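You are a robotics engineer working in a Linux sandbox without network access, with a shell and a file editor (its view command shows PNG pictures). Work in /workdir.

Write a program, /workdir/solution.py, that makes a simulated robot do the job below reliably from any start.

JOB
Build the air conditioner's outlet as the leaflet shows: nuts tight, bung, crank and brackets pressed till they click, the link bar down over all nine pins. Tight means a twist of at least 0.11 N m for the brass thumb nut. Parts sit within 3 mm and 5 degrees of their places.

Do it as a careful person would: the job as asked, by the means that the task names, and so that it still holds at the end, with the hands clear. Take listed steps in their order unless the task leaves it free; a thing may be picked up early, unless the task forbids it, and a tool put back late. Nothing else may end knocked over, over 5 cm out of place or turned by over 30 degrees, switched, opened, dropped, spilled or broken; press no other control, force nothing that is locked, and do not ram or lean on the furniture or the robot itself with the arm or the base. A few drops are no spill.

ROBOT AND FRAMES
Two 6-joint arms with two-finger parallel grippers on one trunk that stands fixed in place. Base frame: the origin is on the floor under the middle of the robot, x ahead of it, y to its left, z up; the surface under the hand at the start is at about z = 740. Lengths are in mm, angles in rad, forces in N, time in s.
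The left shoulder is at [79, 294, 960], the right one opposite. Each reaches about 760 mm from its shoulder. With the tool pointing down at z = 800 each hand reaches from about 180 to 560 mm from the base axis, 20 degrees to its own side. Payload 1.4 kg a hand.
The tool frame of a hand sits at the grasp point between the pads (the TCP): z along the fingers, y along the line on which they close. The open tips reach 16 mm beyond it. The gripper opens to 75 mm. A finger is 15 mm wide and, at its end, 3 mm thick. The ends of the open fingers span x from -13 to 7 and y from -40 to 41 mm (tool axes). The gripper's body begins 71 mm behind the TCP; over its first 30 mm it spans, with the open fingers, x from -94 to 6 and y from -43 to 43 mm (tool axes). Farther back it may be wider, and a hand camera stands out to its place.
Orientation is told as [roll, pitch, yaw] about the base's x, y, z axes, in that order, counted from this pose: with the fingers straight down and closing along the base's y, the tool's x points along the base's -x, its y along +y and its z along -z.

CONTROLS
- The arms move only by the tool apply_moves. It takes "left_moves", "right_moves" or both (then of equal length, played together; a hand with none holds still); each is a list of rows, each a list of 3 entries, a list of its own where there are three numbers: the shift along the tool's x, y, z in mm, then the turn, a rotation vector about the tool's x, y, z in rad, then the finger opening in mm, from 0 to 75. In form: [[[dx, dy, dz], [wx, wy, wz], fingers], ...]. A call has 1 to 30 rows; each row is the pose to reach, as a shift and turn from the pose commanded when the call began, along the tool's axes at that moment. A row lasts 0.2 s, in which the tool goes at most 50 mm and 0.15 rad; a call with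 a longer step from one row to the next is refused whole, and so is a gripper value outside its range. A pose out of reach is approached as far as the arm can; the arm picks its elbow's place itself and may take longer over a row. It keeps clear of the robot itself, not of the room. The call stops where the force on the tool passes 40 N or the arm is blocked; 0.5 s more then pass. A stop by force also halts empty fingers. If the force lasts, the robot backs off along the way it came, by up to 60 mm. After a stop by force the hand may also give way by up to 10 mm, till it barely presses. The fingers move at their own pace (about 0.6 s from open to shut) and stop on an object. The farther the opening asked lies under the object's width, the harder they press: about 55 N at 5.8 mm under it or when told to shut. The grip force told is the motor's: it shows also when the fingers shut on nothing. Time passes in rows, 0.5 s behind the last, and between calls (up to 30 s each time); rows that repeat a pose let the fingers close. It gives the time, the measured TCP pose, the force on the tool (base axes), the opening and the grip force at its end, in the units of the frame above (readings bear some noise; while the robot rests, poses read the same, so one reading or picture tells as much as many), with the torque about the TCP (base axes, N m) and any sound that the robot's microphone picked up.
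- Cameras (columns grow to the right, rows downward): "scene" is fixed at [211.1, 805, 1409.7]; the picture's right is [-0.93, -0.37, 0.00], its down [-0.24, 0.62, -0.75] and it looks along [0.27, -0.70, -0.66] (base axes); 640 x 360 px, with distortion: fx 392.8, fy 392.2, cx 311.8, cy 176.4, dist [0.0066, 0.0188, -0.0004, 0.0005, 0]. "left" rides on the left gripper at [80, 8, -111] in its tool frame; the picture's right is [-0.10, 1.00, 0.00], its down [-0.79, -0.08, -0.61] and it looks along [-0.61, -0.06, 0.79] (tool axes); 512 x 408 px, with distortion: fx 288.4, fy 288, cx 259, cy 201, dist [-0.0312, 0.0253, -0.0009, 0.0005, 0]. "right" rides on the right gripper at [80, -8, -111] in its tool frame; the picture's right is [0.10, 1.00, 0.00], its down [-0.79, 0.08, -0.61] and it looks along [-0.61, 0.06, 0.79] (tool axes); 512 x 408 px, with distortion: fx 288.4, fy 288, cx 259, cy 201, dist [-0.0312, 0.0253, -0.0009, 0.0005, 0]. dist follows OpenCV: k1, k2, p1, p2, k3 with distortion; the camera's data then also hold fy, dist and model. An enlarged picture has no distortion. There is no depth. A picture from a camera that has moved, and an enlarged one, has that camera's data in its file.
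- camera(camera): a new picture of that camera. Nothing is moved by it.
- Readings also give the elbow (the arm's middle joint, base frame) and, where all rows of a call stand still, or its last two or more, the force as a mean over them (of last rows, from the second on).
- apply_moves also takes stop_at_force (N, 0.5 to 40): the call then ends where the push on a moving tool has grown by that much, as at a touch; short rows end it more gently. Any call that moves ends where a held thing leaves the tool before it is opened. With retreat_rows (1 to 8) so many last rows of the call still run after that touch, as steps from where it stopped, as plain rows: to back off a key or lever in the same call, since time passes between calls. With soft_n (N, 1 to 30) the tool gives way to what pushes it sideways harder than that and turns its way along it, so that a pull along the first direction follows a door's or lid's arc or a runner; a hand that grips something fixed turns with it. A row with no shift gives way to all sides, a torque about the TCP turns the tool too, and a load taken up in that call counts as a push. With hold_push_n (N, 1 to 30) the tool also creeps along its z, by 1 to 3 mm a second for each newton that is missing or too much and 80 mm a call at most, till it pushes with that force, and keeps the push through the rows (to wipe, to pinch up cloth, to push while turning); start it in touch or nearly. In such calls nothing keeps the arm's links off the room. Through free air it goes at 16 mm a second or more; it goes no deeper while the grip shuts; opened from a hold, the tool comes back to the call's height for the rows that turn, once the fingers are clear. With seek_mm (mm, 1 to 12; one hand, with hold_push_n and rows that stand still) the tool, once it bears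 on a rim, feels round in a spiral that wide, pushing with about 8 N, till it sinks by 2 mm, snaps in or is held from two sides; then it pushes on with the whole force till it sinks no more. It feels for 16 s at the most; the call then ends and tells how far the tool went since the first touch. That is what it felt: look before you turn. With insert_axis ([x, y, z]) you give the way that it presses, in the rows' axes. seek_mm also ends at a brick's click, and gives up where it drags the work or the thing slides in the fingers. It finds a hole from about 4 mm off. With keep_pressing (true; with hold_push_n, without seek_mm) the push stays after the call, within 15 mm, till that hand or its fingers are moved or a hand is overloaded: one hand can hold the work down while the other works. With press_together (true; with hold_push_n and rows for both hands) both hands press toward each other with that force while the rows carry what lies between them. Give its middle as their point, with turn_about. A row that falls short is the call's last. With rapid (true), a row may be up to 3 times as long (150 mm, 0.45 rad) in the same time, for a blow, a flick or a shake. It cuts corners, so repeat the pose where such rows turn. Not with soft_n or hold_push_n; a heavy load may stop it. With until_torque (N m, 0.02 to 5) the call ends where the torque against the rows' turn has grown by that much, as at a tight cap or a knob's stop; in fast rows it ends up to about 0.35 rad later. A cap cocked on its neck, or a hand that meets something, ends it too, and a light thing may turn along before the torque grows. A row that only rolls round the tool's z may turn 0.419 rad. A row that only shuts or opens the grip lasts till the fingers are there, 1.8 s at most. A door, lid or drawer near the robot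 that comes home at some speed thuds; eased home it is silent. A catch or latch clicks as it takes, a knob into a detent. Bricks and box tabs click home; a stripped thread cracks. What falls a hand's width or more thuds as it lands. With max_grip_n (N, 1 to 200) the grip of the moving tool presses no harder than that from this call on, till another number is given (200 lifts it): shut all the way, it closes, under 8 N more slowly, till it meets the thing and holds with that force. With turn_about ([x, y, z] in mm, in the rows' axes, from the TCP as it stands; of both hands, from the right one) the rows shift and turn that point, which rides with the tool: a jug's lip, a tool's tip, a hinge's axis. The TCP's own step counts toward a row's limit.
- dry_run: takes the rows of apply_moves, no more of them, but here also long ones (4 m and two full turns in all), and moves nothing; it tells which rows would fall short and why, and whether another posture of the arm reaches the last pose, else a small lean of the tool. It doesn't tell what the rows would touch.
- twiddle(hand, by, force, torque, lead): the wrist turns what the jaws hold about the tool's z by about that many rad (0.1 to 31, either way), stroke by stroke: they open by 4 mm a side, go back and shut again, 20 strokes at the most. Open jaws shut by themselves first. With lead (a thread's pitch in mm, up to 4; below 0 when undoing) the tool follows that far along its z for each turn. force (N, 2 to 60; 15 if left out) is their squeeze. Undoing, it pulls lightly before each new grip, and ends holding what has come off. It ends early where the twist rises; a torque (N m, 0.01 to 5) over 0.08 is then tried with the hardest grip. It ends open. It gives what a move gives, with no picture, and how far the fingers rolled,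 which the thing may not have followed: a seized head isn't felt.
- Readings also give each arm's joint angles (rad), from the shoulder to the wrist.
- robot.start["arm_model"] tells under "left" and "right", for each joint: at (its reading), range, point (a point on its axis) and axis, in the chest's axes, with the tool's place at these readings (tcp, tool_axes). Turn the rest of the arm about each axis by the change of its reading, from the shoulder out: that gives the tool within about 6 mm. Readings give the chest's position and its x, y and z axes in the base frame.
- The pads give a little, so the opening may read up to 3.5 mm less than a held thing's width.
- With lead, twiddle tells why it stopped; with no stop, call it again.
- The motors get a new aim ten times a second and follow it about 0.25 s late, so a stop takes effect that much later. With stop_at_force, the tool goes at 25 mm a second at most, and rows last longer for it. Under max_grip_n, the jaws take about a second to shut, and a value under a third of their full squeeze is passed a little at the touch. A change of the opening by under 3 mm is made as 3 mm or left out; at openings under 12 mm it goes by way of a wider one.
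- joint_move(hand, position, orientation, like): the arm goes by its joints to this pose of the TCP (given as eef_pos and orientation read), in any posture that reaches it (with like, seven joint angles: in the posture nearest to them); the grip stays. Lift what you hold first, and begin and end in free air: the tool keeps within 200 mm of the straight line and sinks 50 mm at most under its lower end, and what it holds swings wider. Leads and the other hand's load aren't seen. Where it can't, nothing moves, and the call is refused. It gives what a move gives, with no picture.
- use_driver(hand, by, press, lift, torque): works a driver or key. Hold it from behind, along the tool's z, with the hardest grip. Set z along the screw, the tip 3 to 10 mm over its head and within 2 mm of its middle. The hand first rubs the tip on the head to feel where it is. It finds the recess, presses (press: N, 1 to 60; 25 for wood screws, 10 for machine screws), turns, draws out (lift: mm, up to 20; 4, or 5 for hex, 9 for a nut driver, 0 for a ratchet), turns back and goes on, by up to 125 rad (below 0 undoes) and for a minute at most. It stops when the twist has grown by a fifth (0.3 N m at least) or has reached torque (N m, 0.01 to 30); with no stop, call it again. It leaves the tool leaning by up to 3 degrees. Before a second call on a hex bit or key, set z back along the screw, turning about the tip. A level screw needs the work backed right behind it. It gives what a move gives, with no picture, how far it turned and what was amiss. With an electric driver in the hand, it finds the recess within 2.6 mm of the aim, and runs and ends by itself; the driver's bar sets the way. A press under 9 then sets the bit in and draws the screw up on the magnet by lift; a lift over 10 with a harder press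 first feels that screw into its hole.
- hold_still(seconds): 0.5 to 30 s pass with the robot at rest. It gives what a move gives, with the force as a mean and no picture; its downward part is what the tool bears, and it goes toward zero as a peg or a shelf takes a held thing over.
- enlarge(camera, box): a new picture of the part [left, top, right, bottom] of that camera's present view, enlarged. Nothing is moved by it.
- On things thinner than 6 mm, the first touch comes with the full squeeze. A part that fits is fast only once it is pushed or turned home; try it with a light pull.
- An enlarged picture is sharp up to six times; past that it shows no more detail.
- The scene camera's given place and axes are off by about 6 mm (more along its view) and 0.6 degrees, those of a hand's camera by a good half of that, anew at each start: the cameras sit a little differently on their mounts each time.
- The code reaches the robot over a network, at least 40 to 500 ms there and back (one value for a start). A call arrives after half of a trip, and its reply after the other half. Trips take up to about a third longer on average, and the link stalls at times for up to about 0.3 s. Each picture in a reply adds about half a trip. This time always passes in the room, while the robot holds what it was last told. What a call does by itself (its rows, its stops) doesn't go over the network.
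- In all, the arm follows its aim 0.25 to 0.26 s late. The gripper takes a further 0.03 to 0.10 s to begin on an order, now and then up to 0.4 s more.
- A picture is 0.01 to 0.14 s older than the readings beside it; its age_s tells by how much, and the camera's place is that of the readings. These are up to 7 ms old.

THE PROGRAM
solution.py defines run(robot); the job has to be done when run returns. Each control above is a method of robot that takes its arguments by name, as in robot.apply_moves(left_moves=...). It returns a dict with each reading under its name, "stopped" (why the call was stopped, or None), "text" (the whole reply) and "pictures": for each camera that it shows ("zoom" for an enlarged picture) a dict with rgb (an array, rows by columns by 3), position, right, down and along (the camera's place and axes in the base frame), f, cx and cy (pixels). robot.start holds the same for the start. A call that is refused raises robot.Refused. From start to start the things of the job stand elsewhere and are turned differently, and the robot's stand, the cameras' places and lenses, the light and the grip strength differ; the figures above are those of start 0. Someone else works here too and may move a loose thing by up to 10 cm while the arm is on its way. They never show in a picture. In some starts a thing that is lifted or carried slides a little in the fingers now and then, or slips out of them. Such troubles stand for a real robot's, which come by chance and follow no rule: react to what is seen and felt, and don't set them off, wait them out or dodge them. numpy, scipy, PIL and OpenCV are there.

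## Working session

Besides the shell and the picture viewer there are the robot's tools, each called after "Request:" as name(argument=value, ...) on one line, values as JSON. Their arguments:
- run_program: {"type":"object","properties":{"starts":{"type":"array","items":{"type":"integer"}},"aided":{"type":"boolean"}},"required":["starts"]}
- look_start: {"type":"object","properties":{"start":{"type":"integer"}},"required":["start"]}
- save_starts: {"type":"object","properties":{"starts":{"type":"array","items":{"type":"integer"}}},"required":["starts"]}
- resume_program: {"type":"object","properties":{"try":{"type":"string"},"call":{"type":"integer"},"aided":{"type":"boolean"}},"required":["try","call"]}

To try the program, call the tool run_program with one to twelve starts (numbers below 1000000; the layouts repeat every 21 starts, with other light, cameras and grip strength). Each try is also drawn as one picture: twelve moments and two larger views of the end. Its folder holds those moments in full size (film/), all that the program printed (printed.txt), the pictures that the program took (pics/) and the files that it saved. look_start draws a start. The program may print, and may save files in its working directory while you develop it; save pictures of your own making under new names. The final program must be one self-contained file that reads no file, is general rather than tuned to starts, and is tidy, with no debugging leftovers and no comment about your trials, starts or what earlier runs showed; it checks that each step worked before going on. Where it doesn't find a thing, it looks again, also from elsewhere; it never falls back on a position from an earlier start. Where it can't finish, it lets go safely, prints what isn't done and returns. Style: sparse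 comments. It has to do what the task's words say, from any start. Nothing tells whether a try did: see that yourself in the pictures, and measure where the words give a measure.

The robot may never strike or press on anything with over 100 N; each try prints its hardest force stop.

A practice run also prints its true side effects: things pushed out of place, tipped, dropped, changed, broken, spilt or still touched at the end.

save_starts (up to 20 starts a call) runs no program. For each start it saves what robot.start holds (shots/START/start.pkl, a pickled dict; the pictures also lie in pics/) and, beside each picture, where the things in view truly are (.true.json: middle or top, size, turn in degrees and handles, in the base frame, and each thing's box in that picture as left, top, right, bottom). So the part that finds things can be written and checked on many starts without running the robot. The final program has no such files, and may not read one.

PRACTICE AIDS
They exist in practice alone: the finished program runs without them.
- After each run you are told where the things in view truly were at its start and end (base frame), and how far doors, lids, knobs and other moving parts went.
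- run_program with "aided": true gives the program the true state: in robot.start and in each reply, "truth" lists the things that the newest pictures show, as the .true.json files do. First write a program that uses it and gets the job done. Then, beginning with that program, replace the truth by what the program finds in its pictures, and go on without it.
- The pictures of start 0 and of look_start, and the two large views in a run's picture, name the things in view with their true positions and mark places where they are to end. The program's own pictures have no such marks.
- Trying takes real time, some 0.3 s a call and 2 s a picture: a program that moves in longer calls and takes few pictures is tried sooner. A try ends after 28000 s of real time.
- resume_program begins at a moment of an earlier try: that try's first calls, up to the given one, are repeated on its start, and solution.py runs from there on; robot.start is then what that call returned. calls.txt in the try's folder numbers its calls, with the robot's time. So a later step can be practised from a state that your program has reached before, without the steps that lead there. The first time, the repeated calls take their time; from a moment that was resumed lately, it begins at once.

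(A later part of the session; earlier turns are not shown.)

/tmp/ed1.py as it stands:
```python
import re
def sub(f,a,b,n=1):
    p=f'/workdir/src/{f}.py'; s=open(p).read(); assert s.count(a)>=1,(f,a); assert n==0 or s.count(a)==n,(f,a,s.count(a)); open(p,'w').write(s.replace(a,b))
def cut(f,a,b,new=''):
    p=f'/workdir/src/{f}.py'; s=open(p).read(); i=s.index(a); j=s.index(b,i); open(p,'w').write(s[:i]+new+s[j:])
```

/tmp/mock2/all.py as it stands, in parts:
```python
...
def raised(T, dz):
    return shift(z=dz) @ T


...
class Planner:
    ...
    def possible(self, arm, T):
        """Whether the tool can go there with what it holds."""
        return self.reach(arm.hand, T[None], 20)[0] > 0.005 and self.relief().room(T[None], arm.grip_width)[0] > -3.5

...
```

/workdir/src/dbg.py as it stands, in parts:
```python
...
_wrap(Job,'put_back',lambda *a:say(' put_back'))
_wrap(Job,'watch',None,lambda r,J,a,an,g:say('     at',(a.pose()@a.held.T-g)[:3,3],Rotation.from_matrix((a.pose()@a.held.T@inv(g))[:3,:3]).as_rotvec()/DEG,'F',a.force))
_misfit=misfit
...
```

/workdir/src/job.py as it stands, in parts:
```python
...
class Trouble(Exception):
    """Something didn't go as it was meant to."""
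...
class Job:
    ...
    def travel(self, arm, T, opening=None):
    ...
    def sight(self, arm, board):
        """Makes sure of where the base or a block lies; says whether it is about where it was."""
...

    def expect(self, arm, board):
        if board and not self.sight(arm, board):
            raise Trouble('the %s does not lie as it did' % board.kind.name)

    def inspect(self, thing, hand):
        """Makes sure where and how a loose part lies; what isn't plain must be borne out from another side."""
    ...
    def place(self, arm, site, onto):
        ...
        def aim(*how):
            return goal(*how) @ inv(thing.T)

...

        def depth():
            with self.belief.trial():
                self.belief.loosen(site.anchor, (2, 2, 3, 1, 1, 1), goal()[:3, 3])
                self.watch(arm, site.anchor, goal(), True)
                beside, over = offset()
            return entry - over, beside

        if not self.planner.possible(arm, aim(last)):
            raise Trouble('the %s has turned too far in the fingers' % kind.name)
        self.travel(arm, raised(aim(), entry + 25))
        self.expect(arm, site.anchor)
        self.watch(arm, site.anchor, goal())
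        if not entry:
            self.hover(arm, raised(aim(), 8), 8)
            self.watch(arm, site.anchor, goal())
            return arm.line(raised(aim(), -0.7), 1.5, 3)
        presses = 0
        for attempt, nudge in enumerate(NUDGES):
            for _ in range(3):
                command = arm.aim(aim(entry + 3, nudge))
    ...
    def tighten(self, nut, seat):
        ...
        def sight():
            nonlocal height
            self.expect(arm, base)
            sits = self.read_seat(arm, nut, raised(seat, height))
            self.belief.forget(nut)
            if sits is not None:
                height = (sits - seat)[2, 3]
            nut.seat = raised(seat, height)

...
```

```bash
cd /workdir; sed -i "s/lambda r,J,a,an,g:say('     at'/lambda r,J,a,an,g,*_:say('     at'/" src/dbg.py; (timeout 400 python mock.py 0 "[0,4]" 0.3 > /tmp/m0.txt 2>&1; grep -E "FITTED|PRINT|pull|shortfall|Error|END|search" /tmp/mock0/out.txt | cut -c1-160 | head -24) & (timeout 400 python mock.py 8 "[6,8]" 0.3 > /tmp/m2.txt 2>&1; grep -E "FITTED|PRINT|pull|shortfall|Error|END|search" /tmp/mock8/out.txt | cut -c1-160 | head -12); wait; ./mk.sh ""
```

```text
 113 c77 FITTED link bar True base [470.2  28.8 739.9] y-88 t0
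 150 c108 FITTED louvre True base [469.8  28.7 740. ] y-88 t0
 150 c108 PRINT not done: bung
 150 c108 PRINT not done: motor
 150 c108 PRINT not done: nut
 150 c108 PRINT not done: nut
 150 c108 PRINT not done: crank
 150 c108 PRINT not done: vane
 150 c108 PRINT not done: vane
 150 c108 PRINT not done: vane
 150 c108 PRINT not done: vane
 150 c108 PRINT not done: vane
 160 c101 PRINT again: the base does not lie as it did
 248 c165 PRINT again: the bung does not go in
 336 c229 PRINT again: the bung does not go in
 391 c270 PRINT again: the bung has slipped out of the fingers
 391 c270  search bung
 397 c275  shortfall 0
 397 c275  pull bung 1 ('left', '[566.   39.4 779.3] y165 t30', array([ -0., -50.,   0.]))
 416 c285 PRINT again: the bung is not where it seemed to be
 418 c288  shortfall 0
 418 c288  pull bung 1 ('left', '[565.9  39.4 779.3] y165 t30', array([ -0., -50.,   0.]))
 436 c298 PRINT again: the bung is not where it seemed to be
 438 c301  shortfall 0
 438 c301  pull bung 1 ('left', '[565.9  39.4 779.3] y165 t30', array([ -0., -50.,   0.]))
 456 c311 PRINT again: the bung is not where it seemed to be
 458 c314  shortfall 0
 458 c314  pull bung 1 ('left', '[565.9  39.4 779.3] y165 t30', array([ -0., -50.,   0.]))
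 476 c324 PRINT again: the bung is not where it seemed to be
 479 c327  shortfall 0
 479 c327  pull bung 1 ('left', '[565.9  39.4 779.3] y165 t30', array([ -0., -50.,   0.]))
 497 c337 PRINT again: the bung is not where it seemed to be
 497 c337 FITTED bung False base [518.3  43.3 739.9] y-87 t0
 532 c367 FITTED vane True base [518.6  43.3 739.9] y-87 t0
 567 c397 FITTED vane True base [518.6  43.1 739.9] y-87 t0
 599 c424 FITTED vane True base [518.7  43.1 739.9] y-87 t0
```

```bash
cd /workdir; grep -A42 -m1 " carry bung" /tmp/mock0/out.txt | grep -v trim | cut -c1-150 | tail -28; sed -n '/dip = 5/,/does not go in/p' src/job.py
```

```text
  90 c60     v31 see bung 0.95/93 s0 [ 0.3 -0.1 -0.3  0.   0.  -0.1] 
  94 c64     v32 held bung 0.92/52 s0 [-0.4  0.   0.6 -0.   0.   0.1] 
  94 c64  picked inhand [-0.2 -0.   0.2 -0.   0.   0.1]
  94 c64  place w 15.422538182876677 0
  99 c67     v33 held bung 0.97/34 s0 [ 0.1 -0.  -0.2 -0.1 -0.   0. ] 
  99 c67      at [ 0. -0. 25.] [-0. -0. -0.] F [0. 0. 0.]
 102 c69     v34 held bung 0.97/37 s0 [ 0.1 -0.  -0.1 -0.  -0.   0. ] 
 102 c69      at [ 0.1 -0.1  8. ] [-0. -0. -0.] F [0. 0. 0.]
 104 c70  placed F [0.  0.  6.1]
 112 c74     v35 see base 0.81/227 s1 [ 0.7  0.3 -0.4  0.  -0.1 -0. ] 
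 112 c75     v36 see bung 0.87/77 s0 [-0.  -0.   0.3  0.  -0.1 -0.1] 
 112 c75   examine bung True [487.3  -5.2 744.2] y-0 t0 w1.46
 112 c75  carry bung left w17.0 cost5.4 from [488.1  -2.2 771.4] y-105 t10 to [556.2  63.6 772.7] y33 t10 base
 123 c78     v37 see bung 1.00/54 s1 [ 0.8 -0.4 -0.2 -0.1 -0.1 -0. ] 
 126 c80     v38 see bung 1.00/54 s0 [ 0.2 -0.1 -0.2 -0.  -0.  -0. ] 
 128 c82     v39 see bung 1.00/77 s0 [ 0.1  0.  -0.3  0.1  0.  -0.1] 
 132 c86     v40 held bung 1.00/43 s0 [-0.2  0.   0.3 -0.  -0.   0.2] 
 132 c86  picked inhand [ 0.2  0.   0.2 -0.1 -0.   0.2]
 132 c86  place w 15.407478117828797 0
 141 c89     v41 see base 0.60/357 s0 [ 0.8 -0.6 -0.1  0.  -0.  -0.1] BAD
 147 c92     v42 see base 0.81/227 s0 [ 0.   0.1 -0.1  0.1 -0.1  0. ] 
 147 c92  put_back
 147 c92  place w 15.407478117828797 0
 151 c95     v43 see base 0.78/167 s1 [ 1.1 -0.  -0.1  0.   0.1 -0.1] 
 151 c96     v44 see base 0.79/76 s0 [ 0.1  0.1 -0.1  0.  -0.  -0. ] 
 151 c96     v44 held bung 1.00/30 s0 [ 0.2  0.  -0.2 -0.   0.1  0.1] 
 151 c96      at [-1.1 -0.  25.2] [-0.1 -0.   0. ] F [0. 0. 0.]
 154 c98     v45 see base 0.82/62 s0 [ 0.   0.  -0.1  0.   0.  -0. ] 
            dip = 5 if kind in SMALL else 8
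            arm.line(aim(entry - dip, nudge), 1.5, 3)
            sunk, beside = depth()
            inside = sunk > 3 or clicks and kind is BUNG and sunk > 0.3 and beside < 2.5
            if not inside and sunk > 1.2:
                arm.line(aim(entry - dip - 2.5, nudge), 1.5, 3)
                inside = depth()[0] > max(3.5, sunk + 1.2)
            if inside:
                arm.line(aim(last), 2, 3)
                thing.fast = clicks and arm.press((arm.pose() @ thing.T)[:3, 3], 35, SNAP_TRAVEL[kind] + 1)
                if thing.fast or not clicks:
                    return
                presses += 1
            self.go(arm, aim(entry + 6), 3)
            self.hover(arm, arm.spun(aim(entry + 12), 0.006), 3)
            self.expect(arm, site.anchor)
            if presses > 2 or not self.planner.possible(arm, aim(last)):
                break
        raise Trouble('the %s does not go in' % kind.name)
```

```bash
cd /workdir; python - <<'E'
exec(open('/tmp/ed1.py').read())
sub('job',"""        if not self.planner.possible(arm, aim(last)):
            raise Trouble('the %s has turned too far in the fingers' % kind.name)
        self.travel(arm, raised(aim(), entry + 25))
        self.expect(arm, site.anchor)
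""","""        def arrive():
            for _ in range(2):
                if not self.planner.possible(arm, aim(last)):
                    raise Trouble('the %s does not get to its place as it is held' % kind.name)
                self.travel(arm, raised(aim(), entry + 25))
                if not site.anchor or self.sight(arm, site.anchor):
                    return
            raise Trouble('the %s does not lie as it did' % site.anchor.kind.name)

        arrive()
""")
sub('job',"""            self.expect(arm, site.anchor)
            if presses""","""            if not self.sight(arm, site.anchor):
                arrive()
            if presses""")
sub('job',"""    def expect(self, arm, board):
        if board and not self.sight(arm, board):
            raise Trouble('the %s does not lie as it did' % board.kind.name)

""","")
sub('job',"""            self.expect(arm, base)
""","""            if not self.sight(arm, base):
                raise Trouble('the base does not lie as it did')
""")
E
grep -n "expect" src/job.py src/dbg.py; timeout 300 python mock.py 8 "[1,2]" > /tmp/m2.txt 2>&1; grep -E "FITTED|PRINT ag|Error|END" /tmp/mock8/out.txt | cut -c1-160 | head -6; ./mk.sh ""; rm -rf src_025; cp -r src src_025
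```

```text
 117 c81 FITTED motor True base [469.4  28.8 739.9] y-88 t0
 337 c200 FITTED nut True base [469.9  28.9 739.9] y-88 t0
 560 c320 FITTED nut True base [469.6  28.8 739.9] y-88 t0
 565 c322 END cpu91
```

Request:
run_program(starts=[2,3,4,7,10,11,14,17,19,20])

```text
start 2: the program ran to its end; ended at 4710 s after 2338 calls; force stops 0; side effects: ao vane1 is still touched; picture: runs/025_start2/film.png
truly, at the start (base frame, mm): air outlet base middle [692.0, 9.0, 759.0], turned -88.0 degrees; vane middle [386.0, 426.0, 774.0], turned 165.0 degrees; vane middle [525.0, 424.0, 774.0], turned -178.0 degrees; vane middle [507.0, 312.0, 778.0], turned -90.0 degrees; vane middle [376.0, 169.0, 774.0], turned -1.0 degrees; vane middle [588.0, 457.0, 774.0], turned -145.0 degrees; vane middle [587.0, 268.0, 778.0], turned -90.0 degrees; vane middle [736.0, 374.0, 774.0], turned -29.0 degrees; vane middle [600.0, 390.0, 774.0], turned -94.0 degrees; swing motor middle [371.0, -322.0, 755.0], turned -103.0 degrees; link bar middle [446.0, 32.0, 763.0], turned -99.0 degrees; louvre middle [518.0, 20.0, 763.0], turned -99.0 degrees; drain bung middle [370.0, -388.0, 749.0], turned 72.0 degrees; brass thumb nut middle [711.0, -373.0, 747.0], turned -154.0 degrees; brass thumb nut middle [427.0, -233.0, 747.0], turned 8.0 degrees; louvre bracket middle [753.0, -269.0, 746.0], turned 0.0 degrees
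truly, at the end (base frame, mm): air outlet base middle [704.0, 9.0, 759.0], turned -95.0 degrees; vane middle [386.0, 426.0, 774.0], turned 165.0 degrees; vane middle [710.0, -48.0, 813.0], turned -95.0 degrees; vane middle [721.0, 73.0, 777.0], turned -95.0 degrees; vane middle [707.0, -87.0, 777.0], turned -95.0 degrees; vane middle [588.0, 457.0, 774.0], turned -145.0 degrees; vane middle [724.0, 112.0, 777.0], turned -94.0 degrees; vane middle [731.0, 192.0, 777.0], turned -95.0 degrees; vane middle [728.0, 152.0, 777.0], turned -95.0 degrees; swing motor middle [704.0, -150.0, 759.0], turned -95.0 degrees; link bar middle [446.0, 32.0, 763.0], turned -99.0 degrees; louvre middle [518.0, 20.0, 763.0], turned -100.0 degrees; drain bung middle [370.0, -388.0, 749.0], turned 72.0 degrees; brass thumb nut middle [705.0, -124.0, 771.0], turned 103.0 degrees; brass thumb nut middle [701.0, -176.0, 770.0], turned -73.0 degrees; louvre bracket middle [529.0, -390.0, 746.0], turned -82.0 degrees
again: the vane block does not lie as it did
TIME UP

start 3: the program ran to its end; ended at 3038 s after 1600 calls; force stops 0; side effects: none; picture: runs/025_start3/film.png
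truly, at the start (base frame, mm): air outlet base middle [575.0, -40.0, 759.0], turned -94.0 degrees; vane middle [292.0, 194.0, 774.0], turned -140.0 degrees; vane middle [313.0, 90.0, 774.0], turned 6.0 degrees; vane middle [755.0, 256.0, 774.0], turned -5.0 degrees; vane middle [706.0, 58.0, 774.0], turned 5.0 degrees; vane middle [377.0, 409.0, 774.0], turned 122.0 degrees; vane middle [442.0, 355.0, 774.0], turned 31.0 degrees; vane middle [510.0, 352.0, 774.0], turned -61.0 degrees; swing motor middle [704.0, -170.0, 755.0], turned -70.0 degrees; link bar middle [366.0, -50.0, 763.0], turned -90.0 degrees; louvre middle [439.0, -50.0, 763.0], turned -90.0 degrees; drain bung middle [356.0, -435.0, 749.0], turned 20.0 degrees; brass thumb nut middle [329.0, -150.0, 747.0], turned -83.0 degrees; brass thumb nut middle [507.0, -401.0, 749.0], turned 1.0 degrees; louvre bracket middle [782.0, -372.0, 746.0], turned -141.0 degrees; louvre bracket middle [483.0, -442.0, 746.0], turned -148.0 degrees
truly, at the end (base frame, mm): air outlet base middle [575.0, -45.0, 759.0], turned -95.0 degrees; vane middle [816.0, 290.0, 745.0], turned -156.0 degrees; vane middle [579.0, -141.0, 777.0], turned -95.0 degrees; vane middle [585.0, -61.0, 777.0], turned -94.0 degrees; vane middle [582.0, -101.0, 777.0], turned -94.0 degrees; vane middle [592.0, 19.0, 777.0], turned -95.0 degrees; swing motor middle [576.0, -203.0, 759.0], turned -95.0 degrees; link bar middle [366.0, -50.0, 763.0], turned -90.0 degrees; louvre middle [439.0, -50.0, 763.0], turned -90.0 degrees; drain bung middle [619.0, -28.0, 754.0], turned -31.0 degrees; brass thumb nut middle [573.0, -229.0, 770.0], turned -117.0 degrees; louvre bracket middle [483.0, -442.0, 746.0], turned -148.0 degrees; fuse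 cap middle [400.0, 492.0, 759.0], turned -90.0 degrees; fuse block middle [396.0, 492.0, 745.0], turned -90.0 degrees; fuse middle [440.0, 492.0, 756.0], turned -90.0 degrees; parts block middle [511.0, -339.0, 753.0], turned -90.0 degrees
again: the motor is not where it seemed to be
again: the vane does not go in
again: the fingers did not close on the vane
again: the vane is not where it seemed to be
again: the vane is not where it seemed to be
again: the vane is not where it seemed to be
again: no vane is to be seen
again: no vane is to be seen
again: no vane is to be seen
again: no vane is to be seen
again: no vane is to be seen
again: no vane is to be seen
again: no vane is to be seen
again: no vane is to be seen
again: no vane is to be seen
not done: vane
not done: link bar
not done: bracket
not done: bracket
not done: louvre

start 4: the program ran to its end; ended at 3727 s after 1840 calls; force stops 1, the hardest at 42 N; side effects: none; picture: runs/025_start4/film.png
truly, at the start (base frame, mm): air outlet base middle [547.0, -62.0, 759.0], turned 91.0 degrees; vane middle [338.0, 255.0, 778.0], turned -86.0 degrees; vane middle [341.0, 211.0, 778.0], turned -86.0 degrees; vane middle [379.0, 394.0, 774.0], turned -29.0 degrees; vane middle [267.0, 228.0, 774.0], turned -162.0 degrees; vane middle [462.0, 343.0, 774.0], turned 102.0 degrees; vane middle [272.0, 44.0, 774.0], turned 157.0 degrees; vane middle [679.0, -64.0, 774.0], turned 1.0 degrees; vane middle [727.0, 212.0, 774.0], turned -137.0 degrees; swing motor middle [650.0, -356.0, 755.0], turned -175.0 degrees; link bar middle [343.0, -79.0, 763.0], turned -85.0 degrees; louvre middle [416.0, -73.0, 763.0], turned -85.0 degrees; drain bung middle [271.0, -333.0, 749.0], turned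 113.0 degrees; brass thumb nut middle [352.0, -464.0, 747.0], turned 1.0 degrees; brass thumb nut middle [361.0, -316.0, 762.0], turned 147.0 degrees; louvre bracket middle [492.0, -350.0, 762.0], turned -7.0 degrees
truly, at the end (base frame, mm): air outlet base middle [516.0, -44.0, 759.0], turned 92.0 degrees; vane middle [502.0, 11.0, 777.0], turned 104.0 degrees; vane middle [512.0, -229.0, 777.0], turned 93.0 degrees; vane middle [486.0, -32.0, 753.0], turned -176.0 degrees; vane middle [467.0, 81.0, 755.0], turned 24.0 degrees; vane middle [508.0, -109.0, 777.0], turned 94.0 degrees; vane middle [511.0, -189.0, 777.0], turned 92.0 degrees; vane middle [506.0, -69.0, 777.0], turned 97.0 degrees; swing motor middle [496.0, 113.0, 759.0], turned 93.0 degrees; link bar middle [288.0, -63.0, 747.0], turned 86.0 degrees; louvre middle [555.0, -41.0, 771.0], turned -88.0 degrees; drain bung middle [475.0, -65.0, 754.0], turned 40.0 degrees; brass thumb nut middle [495.0, 140.0, 770.0], turned 64.0 degrees; brass thumb nut middle [497.0, 88.0, 770.0], turned 160.0 degrees; louvre bracket middle [563.0, -237.0, 762.0], turned -87.0 degrees; louvre bracket middle [547.0, 153.0, 762.0], turned -87.0 degrees
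again: the arm was stopped
again: the base does not lie as it did
again: the base does not lie as it did
again: the base does not lie as it did
again: the base does not lie as it did

start 7: the program ran to its end; ended at 3110 s after 1470 calls; force stops 0; side effects: none; picture: runs/025_start7/film.png
truly, at the start (base frame, mm): air outlet base middle [568.0, -46.0, 759.0], turned -87.0 degrees; vane middle [404.0, 324.0, 774.0], turned 67.0 degrees; vane middle [667.0, 47.0, 774.0], turned -178.0 degrees; vane middle [457.0, 262.0, 778.0], turned -90.0 degrees; vane middle [313.0, -6.0, 774.0], turned 141.0 degrees; vane middle [689.0, 326.0, 774.0], turned -106.0 degrees; vane middle [576.0, 351.0, 774.0], turned 130.0 degrees; vane middle [617.0, 218.0, 778.0], turned -90.0 degrees; swing motor middle [309.0, -191.0, 755.0], turned 97.0 degrees; link bar middle [366.0, -50.0, 763.0], turned -90.0 degrees; louvre middle [439.0, -50.0, 763.0], turned -90.0 degrees; drain bung middle [445.0, -424.0, 749.0], turned 169.0 degrees; brass thumb nut middle [435.0, -279.0, 749.0], turned 178.0 degrees; brass thumb nut middle [685.0, -258.0, 747.0], turned -151.0 degrees; louvre bracket middle [322.0, -360.0, 746.0], turned 53.0 degrees; louvre bracket middle [373.0, -429.0, 746.0], turned -148.0 degrees
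truly, at the end (base frame, mm): air outlet base middle [563.0, -48.0, 759.0], turned -90.0 degrees; vane middle [575.0, -63.0, 777.0], turned -90.0 degrees; vane middle [667.0, -46.0, 745.0], turned 76.0 degrees; vane middle [575.0, 57.0, 777.0], turned -90.0 degrees; vane middle [575.0, 97.0, 777.0], turned -91.0 degrees; vane middle [576.0, 137.0, 777.0], turned -90.0 degrees; vane middle [574.0, -143.0, 777.0], turned -90.0 degrees; vane middle [574.0, -103.0, 777.0], turned -90.0 degrees; vane middle [575.0, 17.0, 777.0], turned -90.0 degrees; swing motor middle [576.0, -206.0, 759.0], turned -90.0 degrees; link bar middle [366.0, -50.0, 763.0], turned -90.0 degrees; louvre middle [439.0, -50.0, 763.0], turned -90.0 degrees; drain bung middle [605.0, -28.0, 754.0], turned 137.0 degrees; brass thumb nut middle [575.0, -180.0, 770.0], turned 114.0 degrees; brass thumb nut middle [575.0, -232.0, 770.0], turned -88.0 degrees; louvre bracket middle [322.0, -360.0, 746.0], turned 53.0 degrees
again: the vane does not go in
again: the vane is not where it seemed to be
again: the vane is not where it seemed to be
again: the vane is not where it seemed to be
again: the vane is not where it seemed to be
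again: the vane is not where it seemed to be
again: the vane is not where it seemed to be
again: the vane is not where it seemed to be
again: no grip reaches the vane and its place
again: the vane is not where it seemed to be
again: the vane is not where it seemed to be
again: no grip reaches the vane and its place
again: no grip reaches the vane and its place
again: no grip reaches the vane and its place
again: no grip reaches the vane and its place
again: no grip reaches the vane and its place
again: no grip reaches the vane and its place
not done: vane
not done: link bar
not done: bracket
not done: bracket
not done: louvre

start 10: the program ran to its end; ended at 2033 s after 1075 calls; force stops 0; side effects: none; picture: runs/025_start10/film.png
truly, at the start (base frame, mm): air outlet base middle [469.0, -39.0, 759.0], turned -90.0 degrees; vane middle [394.0, 402.0, 774.0], turned 81.0 degrees; vane middle [263.0, 365.0, 774.0], turned 18.0 degrees; vane middle [220.0, 133.0, 774.0], turned -170.0 degrees; vane middle [357.0, 218.0, 778.0], turned -90.0 degrees; vane middle [335.0, 366.0, 774.0], turned -173.0 degrees; vane middle [396.0, 331.0, 774.0], turned -151.0 degrees; vane middle [581.0, 225.0, 774.0], turned 9.0 degrees; vane middle [642.0, 359.0, 774.0], turned -86.0 degrees; swing motor middle [421.0, -342.0, 759.0], turned -85.0 degrees; link bar middle [271.0, -48.0, 763.0], turned -88.0 degrees; louvre middle [344.0, -45.0, 763.0], turned -88.0 degrees; drain bung middle [322.0, -438.0, 749.0], turned -94.0 degrees; brass thumb nut middle [242.0, -399.0, 762.0], turned 65.0 degrees; brass thumb nut middle [368.0, -368.0, 762.0], turned 89.0 degrees; louvre bracket middle [611.0, -365.0, 746.0], turned -177.0 degrees
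truly, at the end (base frame, mm): air outlet base middle [474.0, -39.0, 759.0], turned -90.0 degrees; vane middle [485.0, -14.0, 778.0], turned -90.0 degrees; vane middle [485.0, 145.0, 778.0], turned -90.0 degrees; vane middle [485.0, -135.0, 778.0], turned -90.0 degrees; vane middle [485.0, 25.0, 778.0], turned -90.0 degrees; vane middle [485.0, 105.0, 778.0], turned -90.0 degrees; vane middle [485.0, 66.0, 778.0], turned -90.0 degrees; vane middle [485.0, -55.0, 778.0], turned -90.0 degrees; vane middle [485.0, -95.0, 778.0], turned -90.0 degrees; swing motor middle [486.0, -197.0, 759.0], turned -90.0 degrees; link bar middle [504.0, -26.0, 805.0], turned -90.0 degrees; louvre middle [435.0, -40.0, 771.0], turned -90.0 degrees; brass thumb nut middle [487.0, -224.0, 770.0], turned -33.0 degrees; brass thumb nut middle [487.0, -172.0, 770.0], turned -10.0 degrees; louvre bracket middle [435.0, -234.0, 762.0], turned -90.0 degrees; louvre bracket middle [435.0, 156.0, 762.0], turned 90.0 degrees
again: the crank is not where it seemed to be
again: the louvre does not sit in its place

start 11: the program ran to its end; ended at 2139 s after 1078 calls; force stops 0; side effects: none; picture: runs/025_start11/film.png
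truly, at the start (base frame, mm): air outlet base middle [470.0, 51.0, 759.0], turned -92.0 degrees; vane middle [249.0, 351.0, 778.0], turned -89.0 degrees; vane middle [372.0, 468.0, 774.0], turned -176.0 degrees; vane middle [568.0, 466.0, 774.0], turned -78.0 degrees; vane middle [268.0, 465.0, 774.0], turned 40.0 degrees; vane middle [409.0, 354.0, 778.0], turned -89.0 degrees; vane middle [582.0, 362.0, 774.0], turned -126.0 degrees; vane middle [575.0, 161.0, 774.0], turned -5.0 degrees; vane middle [320.0, 449.0, 774.0], turned -167.0 degrees; swing motor middle [219.0, -309.0, 755.0], turned -162.0 degrees; link bar middle [265.0, 35.0, 763.0], turned -89.0 degrees; louvre middle [338.0, 36.0, 763.0], turned -89.0 degrees; drain bung middle [213.0, -231.0, 749.0], turned 1.0 degrees; brass thumb nut middle [394.0, -350.0, 747.0], turned -176.0 degrees; brass thumb nut middle [208.0, -100.0, 747.0], turned -100.0 degrees; louvre bracket middle [608.0, -306.0, 746.0], turned 99.0 degrees
truly, at the end (base frame, mm): air outlet base middle [470.0, 48.0, 759.0], turned -92.0 degrees; vane middle [483.0, 72.0, 778.0], turned -93.0 degrees; vane middle [489.0, 232.0, 778.0], turned -93.0 degrees; vane middle [484.0, 112.0, 778.0], turned -92.0 degrees; vane middle [486.0, 152.0, 778.0], turned -93.0 degrees; vane middle [481.0, 32.0, 778.0], turned -93.0 degrees; vane middle [488.0, 192.0, 778.0], turned -93.0 degrees; link bar middle [501.0, 59.0, 805.0], turned -92.0 degrees; louvre middle [431.0, 50.0, 771.0], turned -92.0 degrees; louvre bracket middle [439.0, 244.0, 762.0], turned 87.0 degrees; regulator knob middle [258.0, 592.0, 757.0], turned -90.0 degrees; fuse cap middle [300.0, 592.0, 759.0], turned -90.0 degrees; fuse block middle [296.0, 592.0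, 745.0], turned -90.0 degrees; fuse middle [340.0, 592.0, 756.0], turned -90.0 degrees; temperature rocker middle [353.0, -656.0, 752.0], turned -90.0 degrees; back shell middle [429.0, -562.0, 748.0], turned -93.0 degrees
again: the crank is not where it seemed to be

start 14: the program ran to its end; ended at 2120 s after 1071 calls; force stops 0; side effects: none; picture: runs/025_start14/film.png
truly, at the start (base frame, mm): air outlet base middle [526.0, 100.0, 759.0], turned -90.0 degrees; vane middle [262.0, 274.0, 774.0], turned 24.0 degrees; vane middle [259.0, 179.0, 774.0], turned 37.0 degrees; vane middle [300.0, 399.0, 774.0], turned 178.0 degrees; vane middle [379.0, 468.0, 774.0], turned 72.0 degrees; vane middle [532.0, 545.0, 774.0], turned 22.0 degrees; vane middle [522.0, 358.0, 778.0], turned -88.0 degrees; vane middle [619.0, 522.0, 774.0], turned -59.0 degrees; vane middle [602.0, 361.0, 778.0], turned -88.0 degrees; swing motor middle [554.0, -187.0, 759.0], turned -91.0 degrees; link bar middle [316.0, 100.0, 763.0], turned -90.0 degrees; louvre middle [389.0, 100.0, 763.0], turned -90.0 degrees; drain bung middle [389.0, -281.0, 749.0], turned 122.0 degrees; brass thumb nut middle [584.0, -279.0, 747.0], turned 157.0 degrees; brass thumb nut middle [472.0, -283.0, 747.0], turned 138.0 degrees; louvre bracket middle [626.0, 71.0, 746.0], turned 40.0 degrees
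truly, at the end (base frame, mm): air outlet base middle [516.0, 95.0, 759.0], turned -92.0 degrees; vane middle [526.0, 40.0, 778.0], turned -92.0 degrees; vane middle [524.0, 0.0, 778.0], turned -92.0 degrees; vane middle [533.0, 239.0, 778.0], turned -92.0 degrees; vane middle [528.0, 120.0, 778.0], turned -92.0 degrees; vane middle [527.0, 80.0, 778.0], turned -92.0 degrees; vane middle [530.0, 159.0, 778.0], turned -92.0 degrees; vane middle [534.0, 280.0, 778.0], turned -92.0 degrees; vane middle [531.0, 200.0, 778.0], turned -92.0 degrees; swing motor middle [524.0, -63.0, 759.0], turned -92.0 degrees; link bar middle [548.0, 107.0, 805.0], turned -92.0 degrees; louvre middle [478.0, 95.0, 771.0], turned -92.0 degrees; drain bung middle [559.0, 113.0, 754.0], turned 89.0 degrees; brass thumb nut middle [525.0, -37.0, 770.0], turned 162.0 degrees; brass thumb nut middle [523.0, -89.0, 770.0], turned 37.0 degrees; louvre bracket middle [484.0, 291.0, 762.0], turned 88.0 degrees

start 17: the program ran to its end; ended at 1823 s after 996 calls; force stops 14, the hardest at 40 N; side effects: ao vane4 on the floor; picture: runs/025_start17/film.png
truly, at the start (base frame, mm): air outlet base middle [576.0, 100.0, 759.0], turned -90.0 degrees; vane middle [312.0, 403.0, 774.0], turned 171.0 degrees; vane middle [509.0, 515.0, 774.0], turned -29.0 degrees; vane middle [318.0, 238.0, 774.0], turned 172.0 degrees; vane middle [466.0, 353.0, 778.0], turned -92.0 degrees; vane middle [409.0, 519.0, 774.0], turned 155.0 degrees; vane middle [668.0, 508.0, 774.0], turned -91.0 degrees; vane middle [739.0, 417.0, 774.0], turned -126.0 degrees; vane middle [326.0, 470.0, 774.0], turned 38.0 degrees; swing motor middle [489.0, -269.0, 755.0], turned -154.0 degrees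; link bar middle [376.0, 96.0, 763.0], turned -88.0 degrees; louvre middle [449.0, 98.0, 763.0], turned -88.0 degrees; drain bung middle [694.0, -271.0, 749.0], turned -155.0 degrees; brass thumb nut middle [424.0, -236.0, 762.0], turned -87.0 degrees; brass thumb nut middle [671.0, -118.0, 747.0], turned 21.0 degrees; louvre bracket middle [327.0, -152.0, 746.0], turned -21.0 degrees
truly, at the end (base frame, mm): air outlet base middle [583.0, 95.0, 759.0], turned -96.0 degrees; vane middle [589.0, 39.0, 777.0], turned -95.0 degrees; vane middle [608.0, 239.0, 777.0], turned -96.0 degrees; vane middle [604.0, 199.0, 777.0], turned -96.0 degrees; vane middle [601.0, 159.0, 777.0], turned -95.0 degrees; vane middle [255.0, 642.0, 5.0], turned 89.0 degrees; vane middle [585.0, 0.0, 777.0], turned -96.0 degrees; vane middle [739.0, 417.0, 774.0], turned -126.0 degrees; vane middle [612.0, 278.0, 777.0], turned -96.0 degrees; swing motor middle [581.0, -64.0, 759.0], turned -96.0 degrees; link bar middle [376.0, 96.0, 763.0], turned -88.0 degrees; louvre middle [449.0, 98.0, 763.0], turned -88.0 degrees; drain bung middle [627.0, 111.0, 754.0], turned 99.0 degrees; brass thumb nut middle [583.0, -37.0, 770.0], turned -148.0 degrees; brass thumb nut middle [578.0, -89.0, 770.0], turned -36.0 degrees; crank middle [589.0, -65.0, 788.0], turned -95.0 degrees
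again: the bung is not where it seemed to be
again: the arm was stopped
again: the arm was stopped on its way
again: no camera gets near enough
again: no camera gets near enough
again: no camera gets near enough
again: no camera gets near enough
again: no camera gets near enough
again: no camera gets near enough
again: no camera gets near enough
again: no camera gets near enough
not done: vane
not done: vane
not done: link bar
not done: bracket
not done: bracket
not done: louvre

start 19: the program ran to its end; ended at 2519 s after 1243 calls; force stops 0; side effects: none; picture: runs/025_start19/film.png
truly, at the start (base frame, mm): air outlet base middle [521.0, 31.0, 759.0], turned -87.0 degrees; vane middle [305.0, 504.0, 774.0], turned 51.0 degrees; vane middle [481.0, 459.0, 774.0], turned -105.0 degrees; vane middle [394.0, 342.0, 778.0], turned -89.0 degrees; vane middle [395.0, 298.0, 778.0], turned -89.0 degrees; vane middle [600.0, 466.0, 774.0], turned 132.0 degrees; vane middle [259.0, 219.0, 774.0], turned 44.0 degrees; vane middle [642.0, 229.0, 774.0], turned -160.0 degrees; vane middle [408.0, 417.0, 774.0], turned 100.0 degrees; swing motor middle [398.0, -364.0, 755.0], turned -118.0 degrees; link bar middle [316.0, 25.0, 763.0], turned -89.0 degrees; louvre middle [389.0, 26.0, 763.0], turned -89.0 degrees; drain bung middle [497.0, -248.0, 752.0], turned -90.0 degrees; brass thumb nut middle [265.0, -325.0, 747.0], turned -165.0 degrees; louvre bracket middle [648.0, -13.0, 746.0], turned 82.0 degrees; louvre bracket middle [633.0, -286.0, 746.0], turned -31.0 degrees
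truly, at the end (base frame, mm): air outlet base middle [508.0, 53.0, 759.0], turned -84.0 degrees; vane middle [500.0, 238.0, 777.0], turned -85.0 degrees; vane middle [504.0, 198.0, 777.0], turned -85.0 degrees; vane middle [508.0, 159.0, 777.0], turned -86.0 degrees; vane middle [512.0, 119.0, 777.0], turned -85.0 degrees; vane middle [516.0, 79.0, 777.0], turned -85.0 degrees; vane middle [529.0, -40.0, 778.0], turned -85.0 degrees; vane middle [525.0, -1.0, 777.0], turned -85.0 degrees; vane middle [521.0, 39.0, 777.0], turned -86.0 degrees; swing motor middle [537.0, -103.0, 759.0], turned -84.0 degrees; link bar middle [536.0, 68.0, 805.0], turned -84.0 degrees; louvre middle [470.0, 48.0, 771.0], turned -84.0 degrees; drain bung middle [548.0, 78.0, 754.0], turned -83.0 degrees; brass thumb nut middle [540.0, -128.0, 770.0], turned -154.0 degrees; louvre bracket middle [449.0, 243.0, 762.0], turned 96.0 degrees; louvre bracket middle [490.0, -145.0, 762.0], turned 96.0 degrees
again: the fingers did not close on the bung
again: the bung does not lie as it did
again: the bung does not go in

start 20: the program ran to its end; ended at 2815 s after 1294 calls; force stops 0; side effects: none; picture: runs/025_start20/film.png
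truly, at the start (base frame, mm): air outlet base middle [526.0, 100.0, 759.0], turned -90.0 degrees; vane middle [417.0, 486.0, 774.0], turned 76.0 degrees; vane middle [313.0, 513.0, 774.0], turned -88.0 degrees; vane middle [486.0, 330.0, 774.0], turned 91.0 degrees; vane middle [407.0, 368.0, 778.0], turned -90.0 degrees; vane middle [680.0, 424.0, 774.0], turned -12.0 degrees; vane middle [626.0, 491.0, 774.0], turned -90.0 degrees; vane middle [301.0, 323.0, 774.0], turned -96.0 degrees; vane middle [619.0, 293.0, 774.0], turned -4.0 degrees; swing motor middle [470.0, -309.0, 755.0], turned 85.0 degrees; link bar middle [325.0, 113.0, 763.0], turned -93.0 degrees; louvre middle [398.0, 109.0, 763.0], turned -93.0 degrees; drain bung middle [611.0, -217.0, 748.0], turned 74.0 degrees; brass thumb nut middle [371.0, -237.0, 747.0], turned -33.0 degrees; brass thumb nut middle [320.0, -111.0, 747.0], turned -37.0 degrees; louvre bracket middle [628.0, -13.0, 746.0], turned 50.0 degrees
truly, at the end (base frame, mm): air outlet base middle [521.0, 101.0, 759.0], turned -92.0 degrees; vane middle [537.0, 246.0, 777.0], turned -92.0 degrees; vane middle [516.0, 317.0, 750.0], turned 40.0 degrees; vane middle [534.0, 165.0, 777.0], turned -92.0 degrees; vane middle [531.0, 86.0, 777.0], turned -92.0 degrees; vane middle [539.0, 286.0, 777.0], turned -92.0 degrees; vane middle [536.0, 205.0, 777.0], turned -92.0 degrees; vane middle [530.0, 45.0, 777.0], turned -93.0 degrees; louvre middle [398.0, 109.0, 763.0], turned -93.0 degrees; louvre bracket middle [628.0, -13.0, 746.0], turned 50.0 degrees; regulator knob middle [308.0, 642.0, 757.0], turned -90.0 degrees; fuse cap middle [350.0, 642.0, 759.0], turned -90.0 degrees; fuse block middle [346.0, 642.0, 745.0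], turned -90.0 degrees; fuse middle [390.0, 642.0, 756.0], turned -90.0 degrees; temperature rocker middle [403.0, -606.0, 752.0], turned -90.0 degrees; back shell middle [479.0, -512.0, 748.0], turned -93.0 degrees
again: the vane is not where it seemed to be
again: the vane is not where it seemed to be
again: the vane is not where it seemed to be
again: the vane is not where it seemed to be
again: no vane is to be seen
again: the vane is not where it seemed to be
again: the vane is not where it seemed to be
again: no vane is to be seen
again: no vane is to be seen
again: the vane is not where it seemed to be
not done: vane
not done: link bar
not done: bracket
not done: bracket
not done: louvre
```

```bash
cd /workdir; ls; ls runs | tail -15; wc -l src/*.py
```

```text
build.sh
cal.py
cal1.pkl
cal2.py
cal3.py
cal4.py
cover.py
dev.py
finger.pkl
lastpics.py
lg.sh
m_base.py
m_base2.py
m_finger.py
m_finger2.py
m_more.py
m_more2.py
m_more3.py
m_parts.py
mk.sh
mock.py
mont.py
obs.pkl
off.py
pics
refit.py
runs
shots
solution.py
src
src_021
src_022
src_023
src_024
src_024b
src_025
src_before_025
start0
t_a4.py
t_belief.py
t_col.py
t_col2.py
t_plan.py
t_prior.py
t_prior2.py
t_prior3.py
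t_scene.py
t_why.py
truth.py
v
024_start33
024_start34
024_start36
024_start37
024_start39
025_start10
025_start11
025_start14
025_start17
025_start19
025_start2
025_start20
025_start3
025_start4
025_start7
   168 src/arm.py
   216 src/belief.py
    89 src/dbg.py
    59 src/e1.py
   584 src/job.py
   175 src/kin.py
   186 src/parts.py
   468 src/plan.py
   427 src/scene.py
   328 src/see.py
    29 src/x0.py
    24 src/x1.py
    18 src/x10.py
    53 src/x11.py
    17 src/x2.py
    37 src/x3.py
    17 src/x4.py
    24 src/x5.py
    15 src/x6.py
    24 src/x7.py
    22 src/x8.py
    41 src/x9.py
    46 src/xl.py
    73 src/xs.py
  3140 total
```

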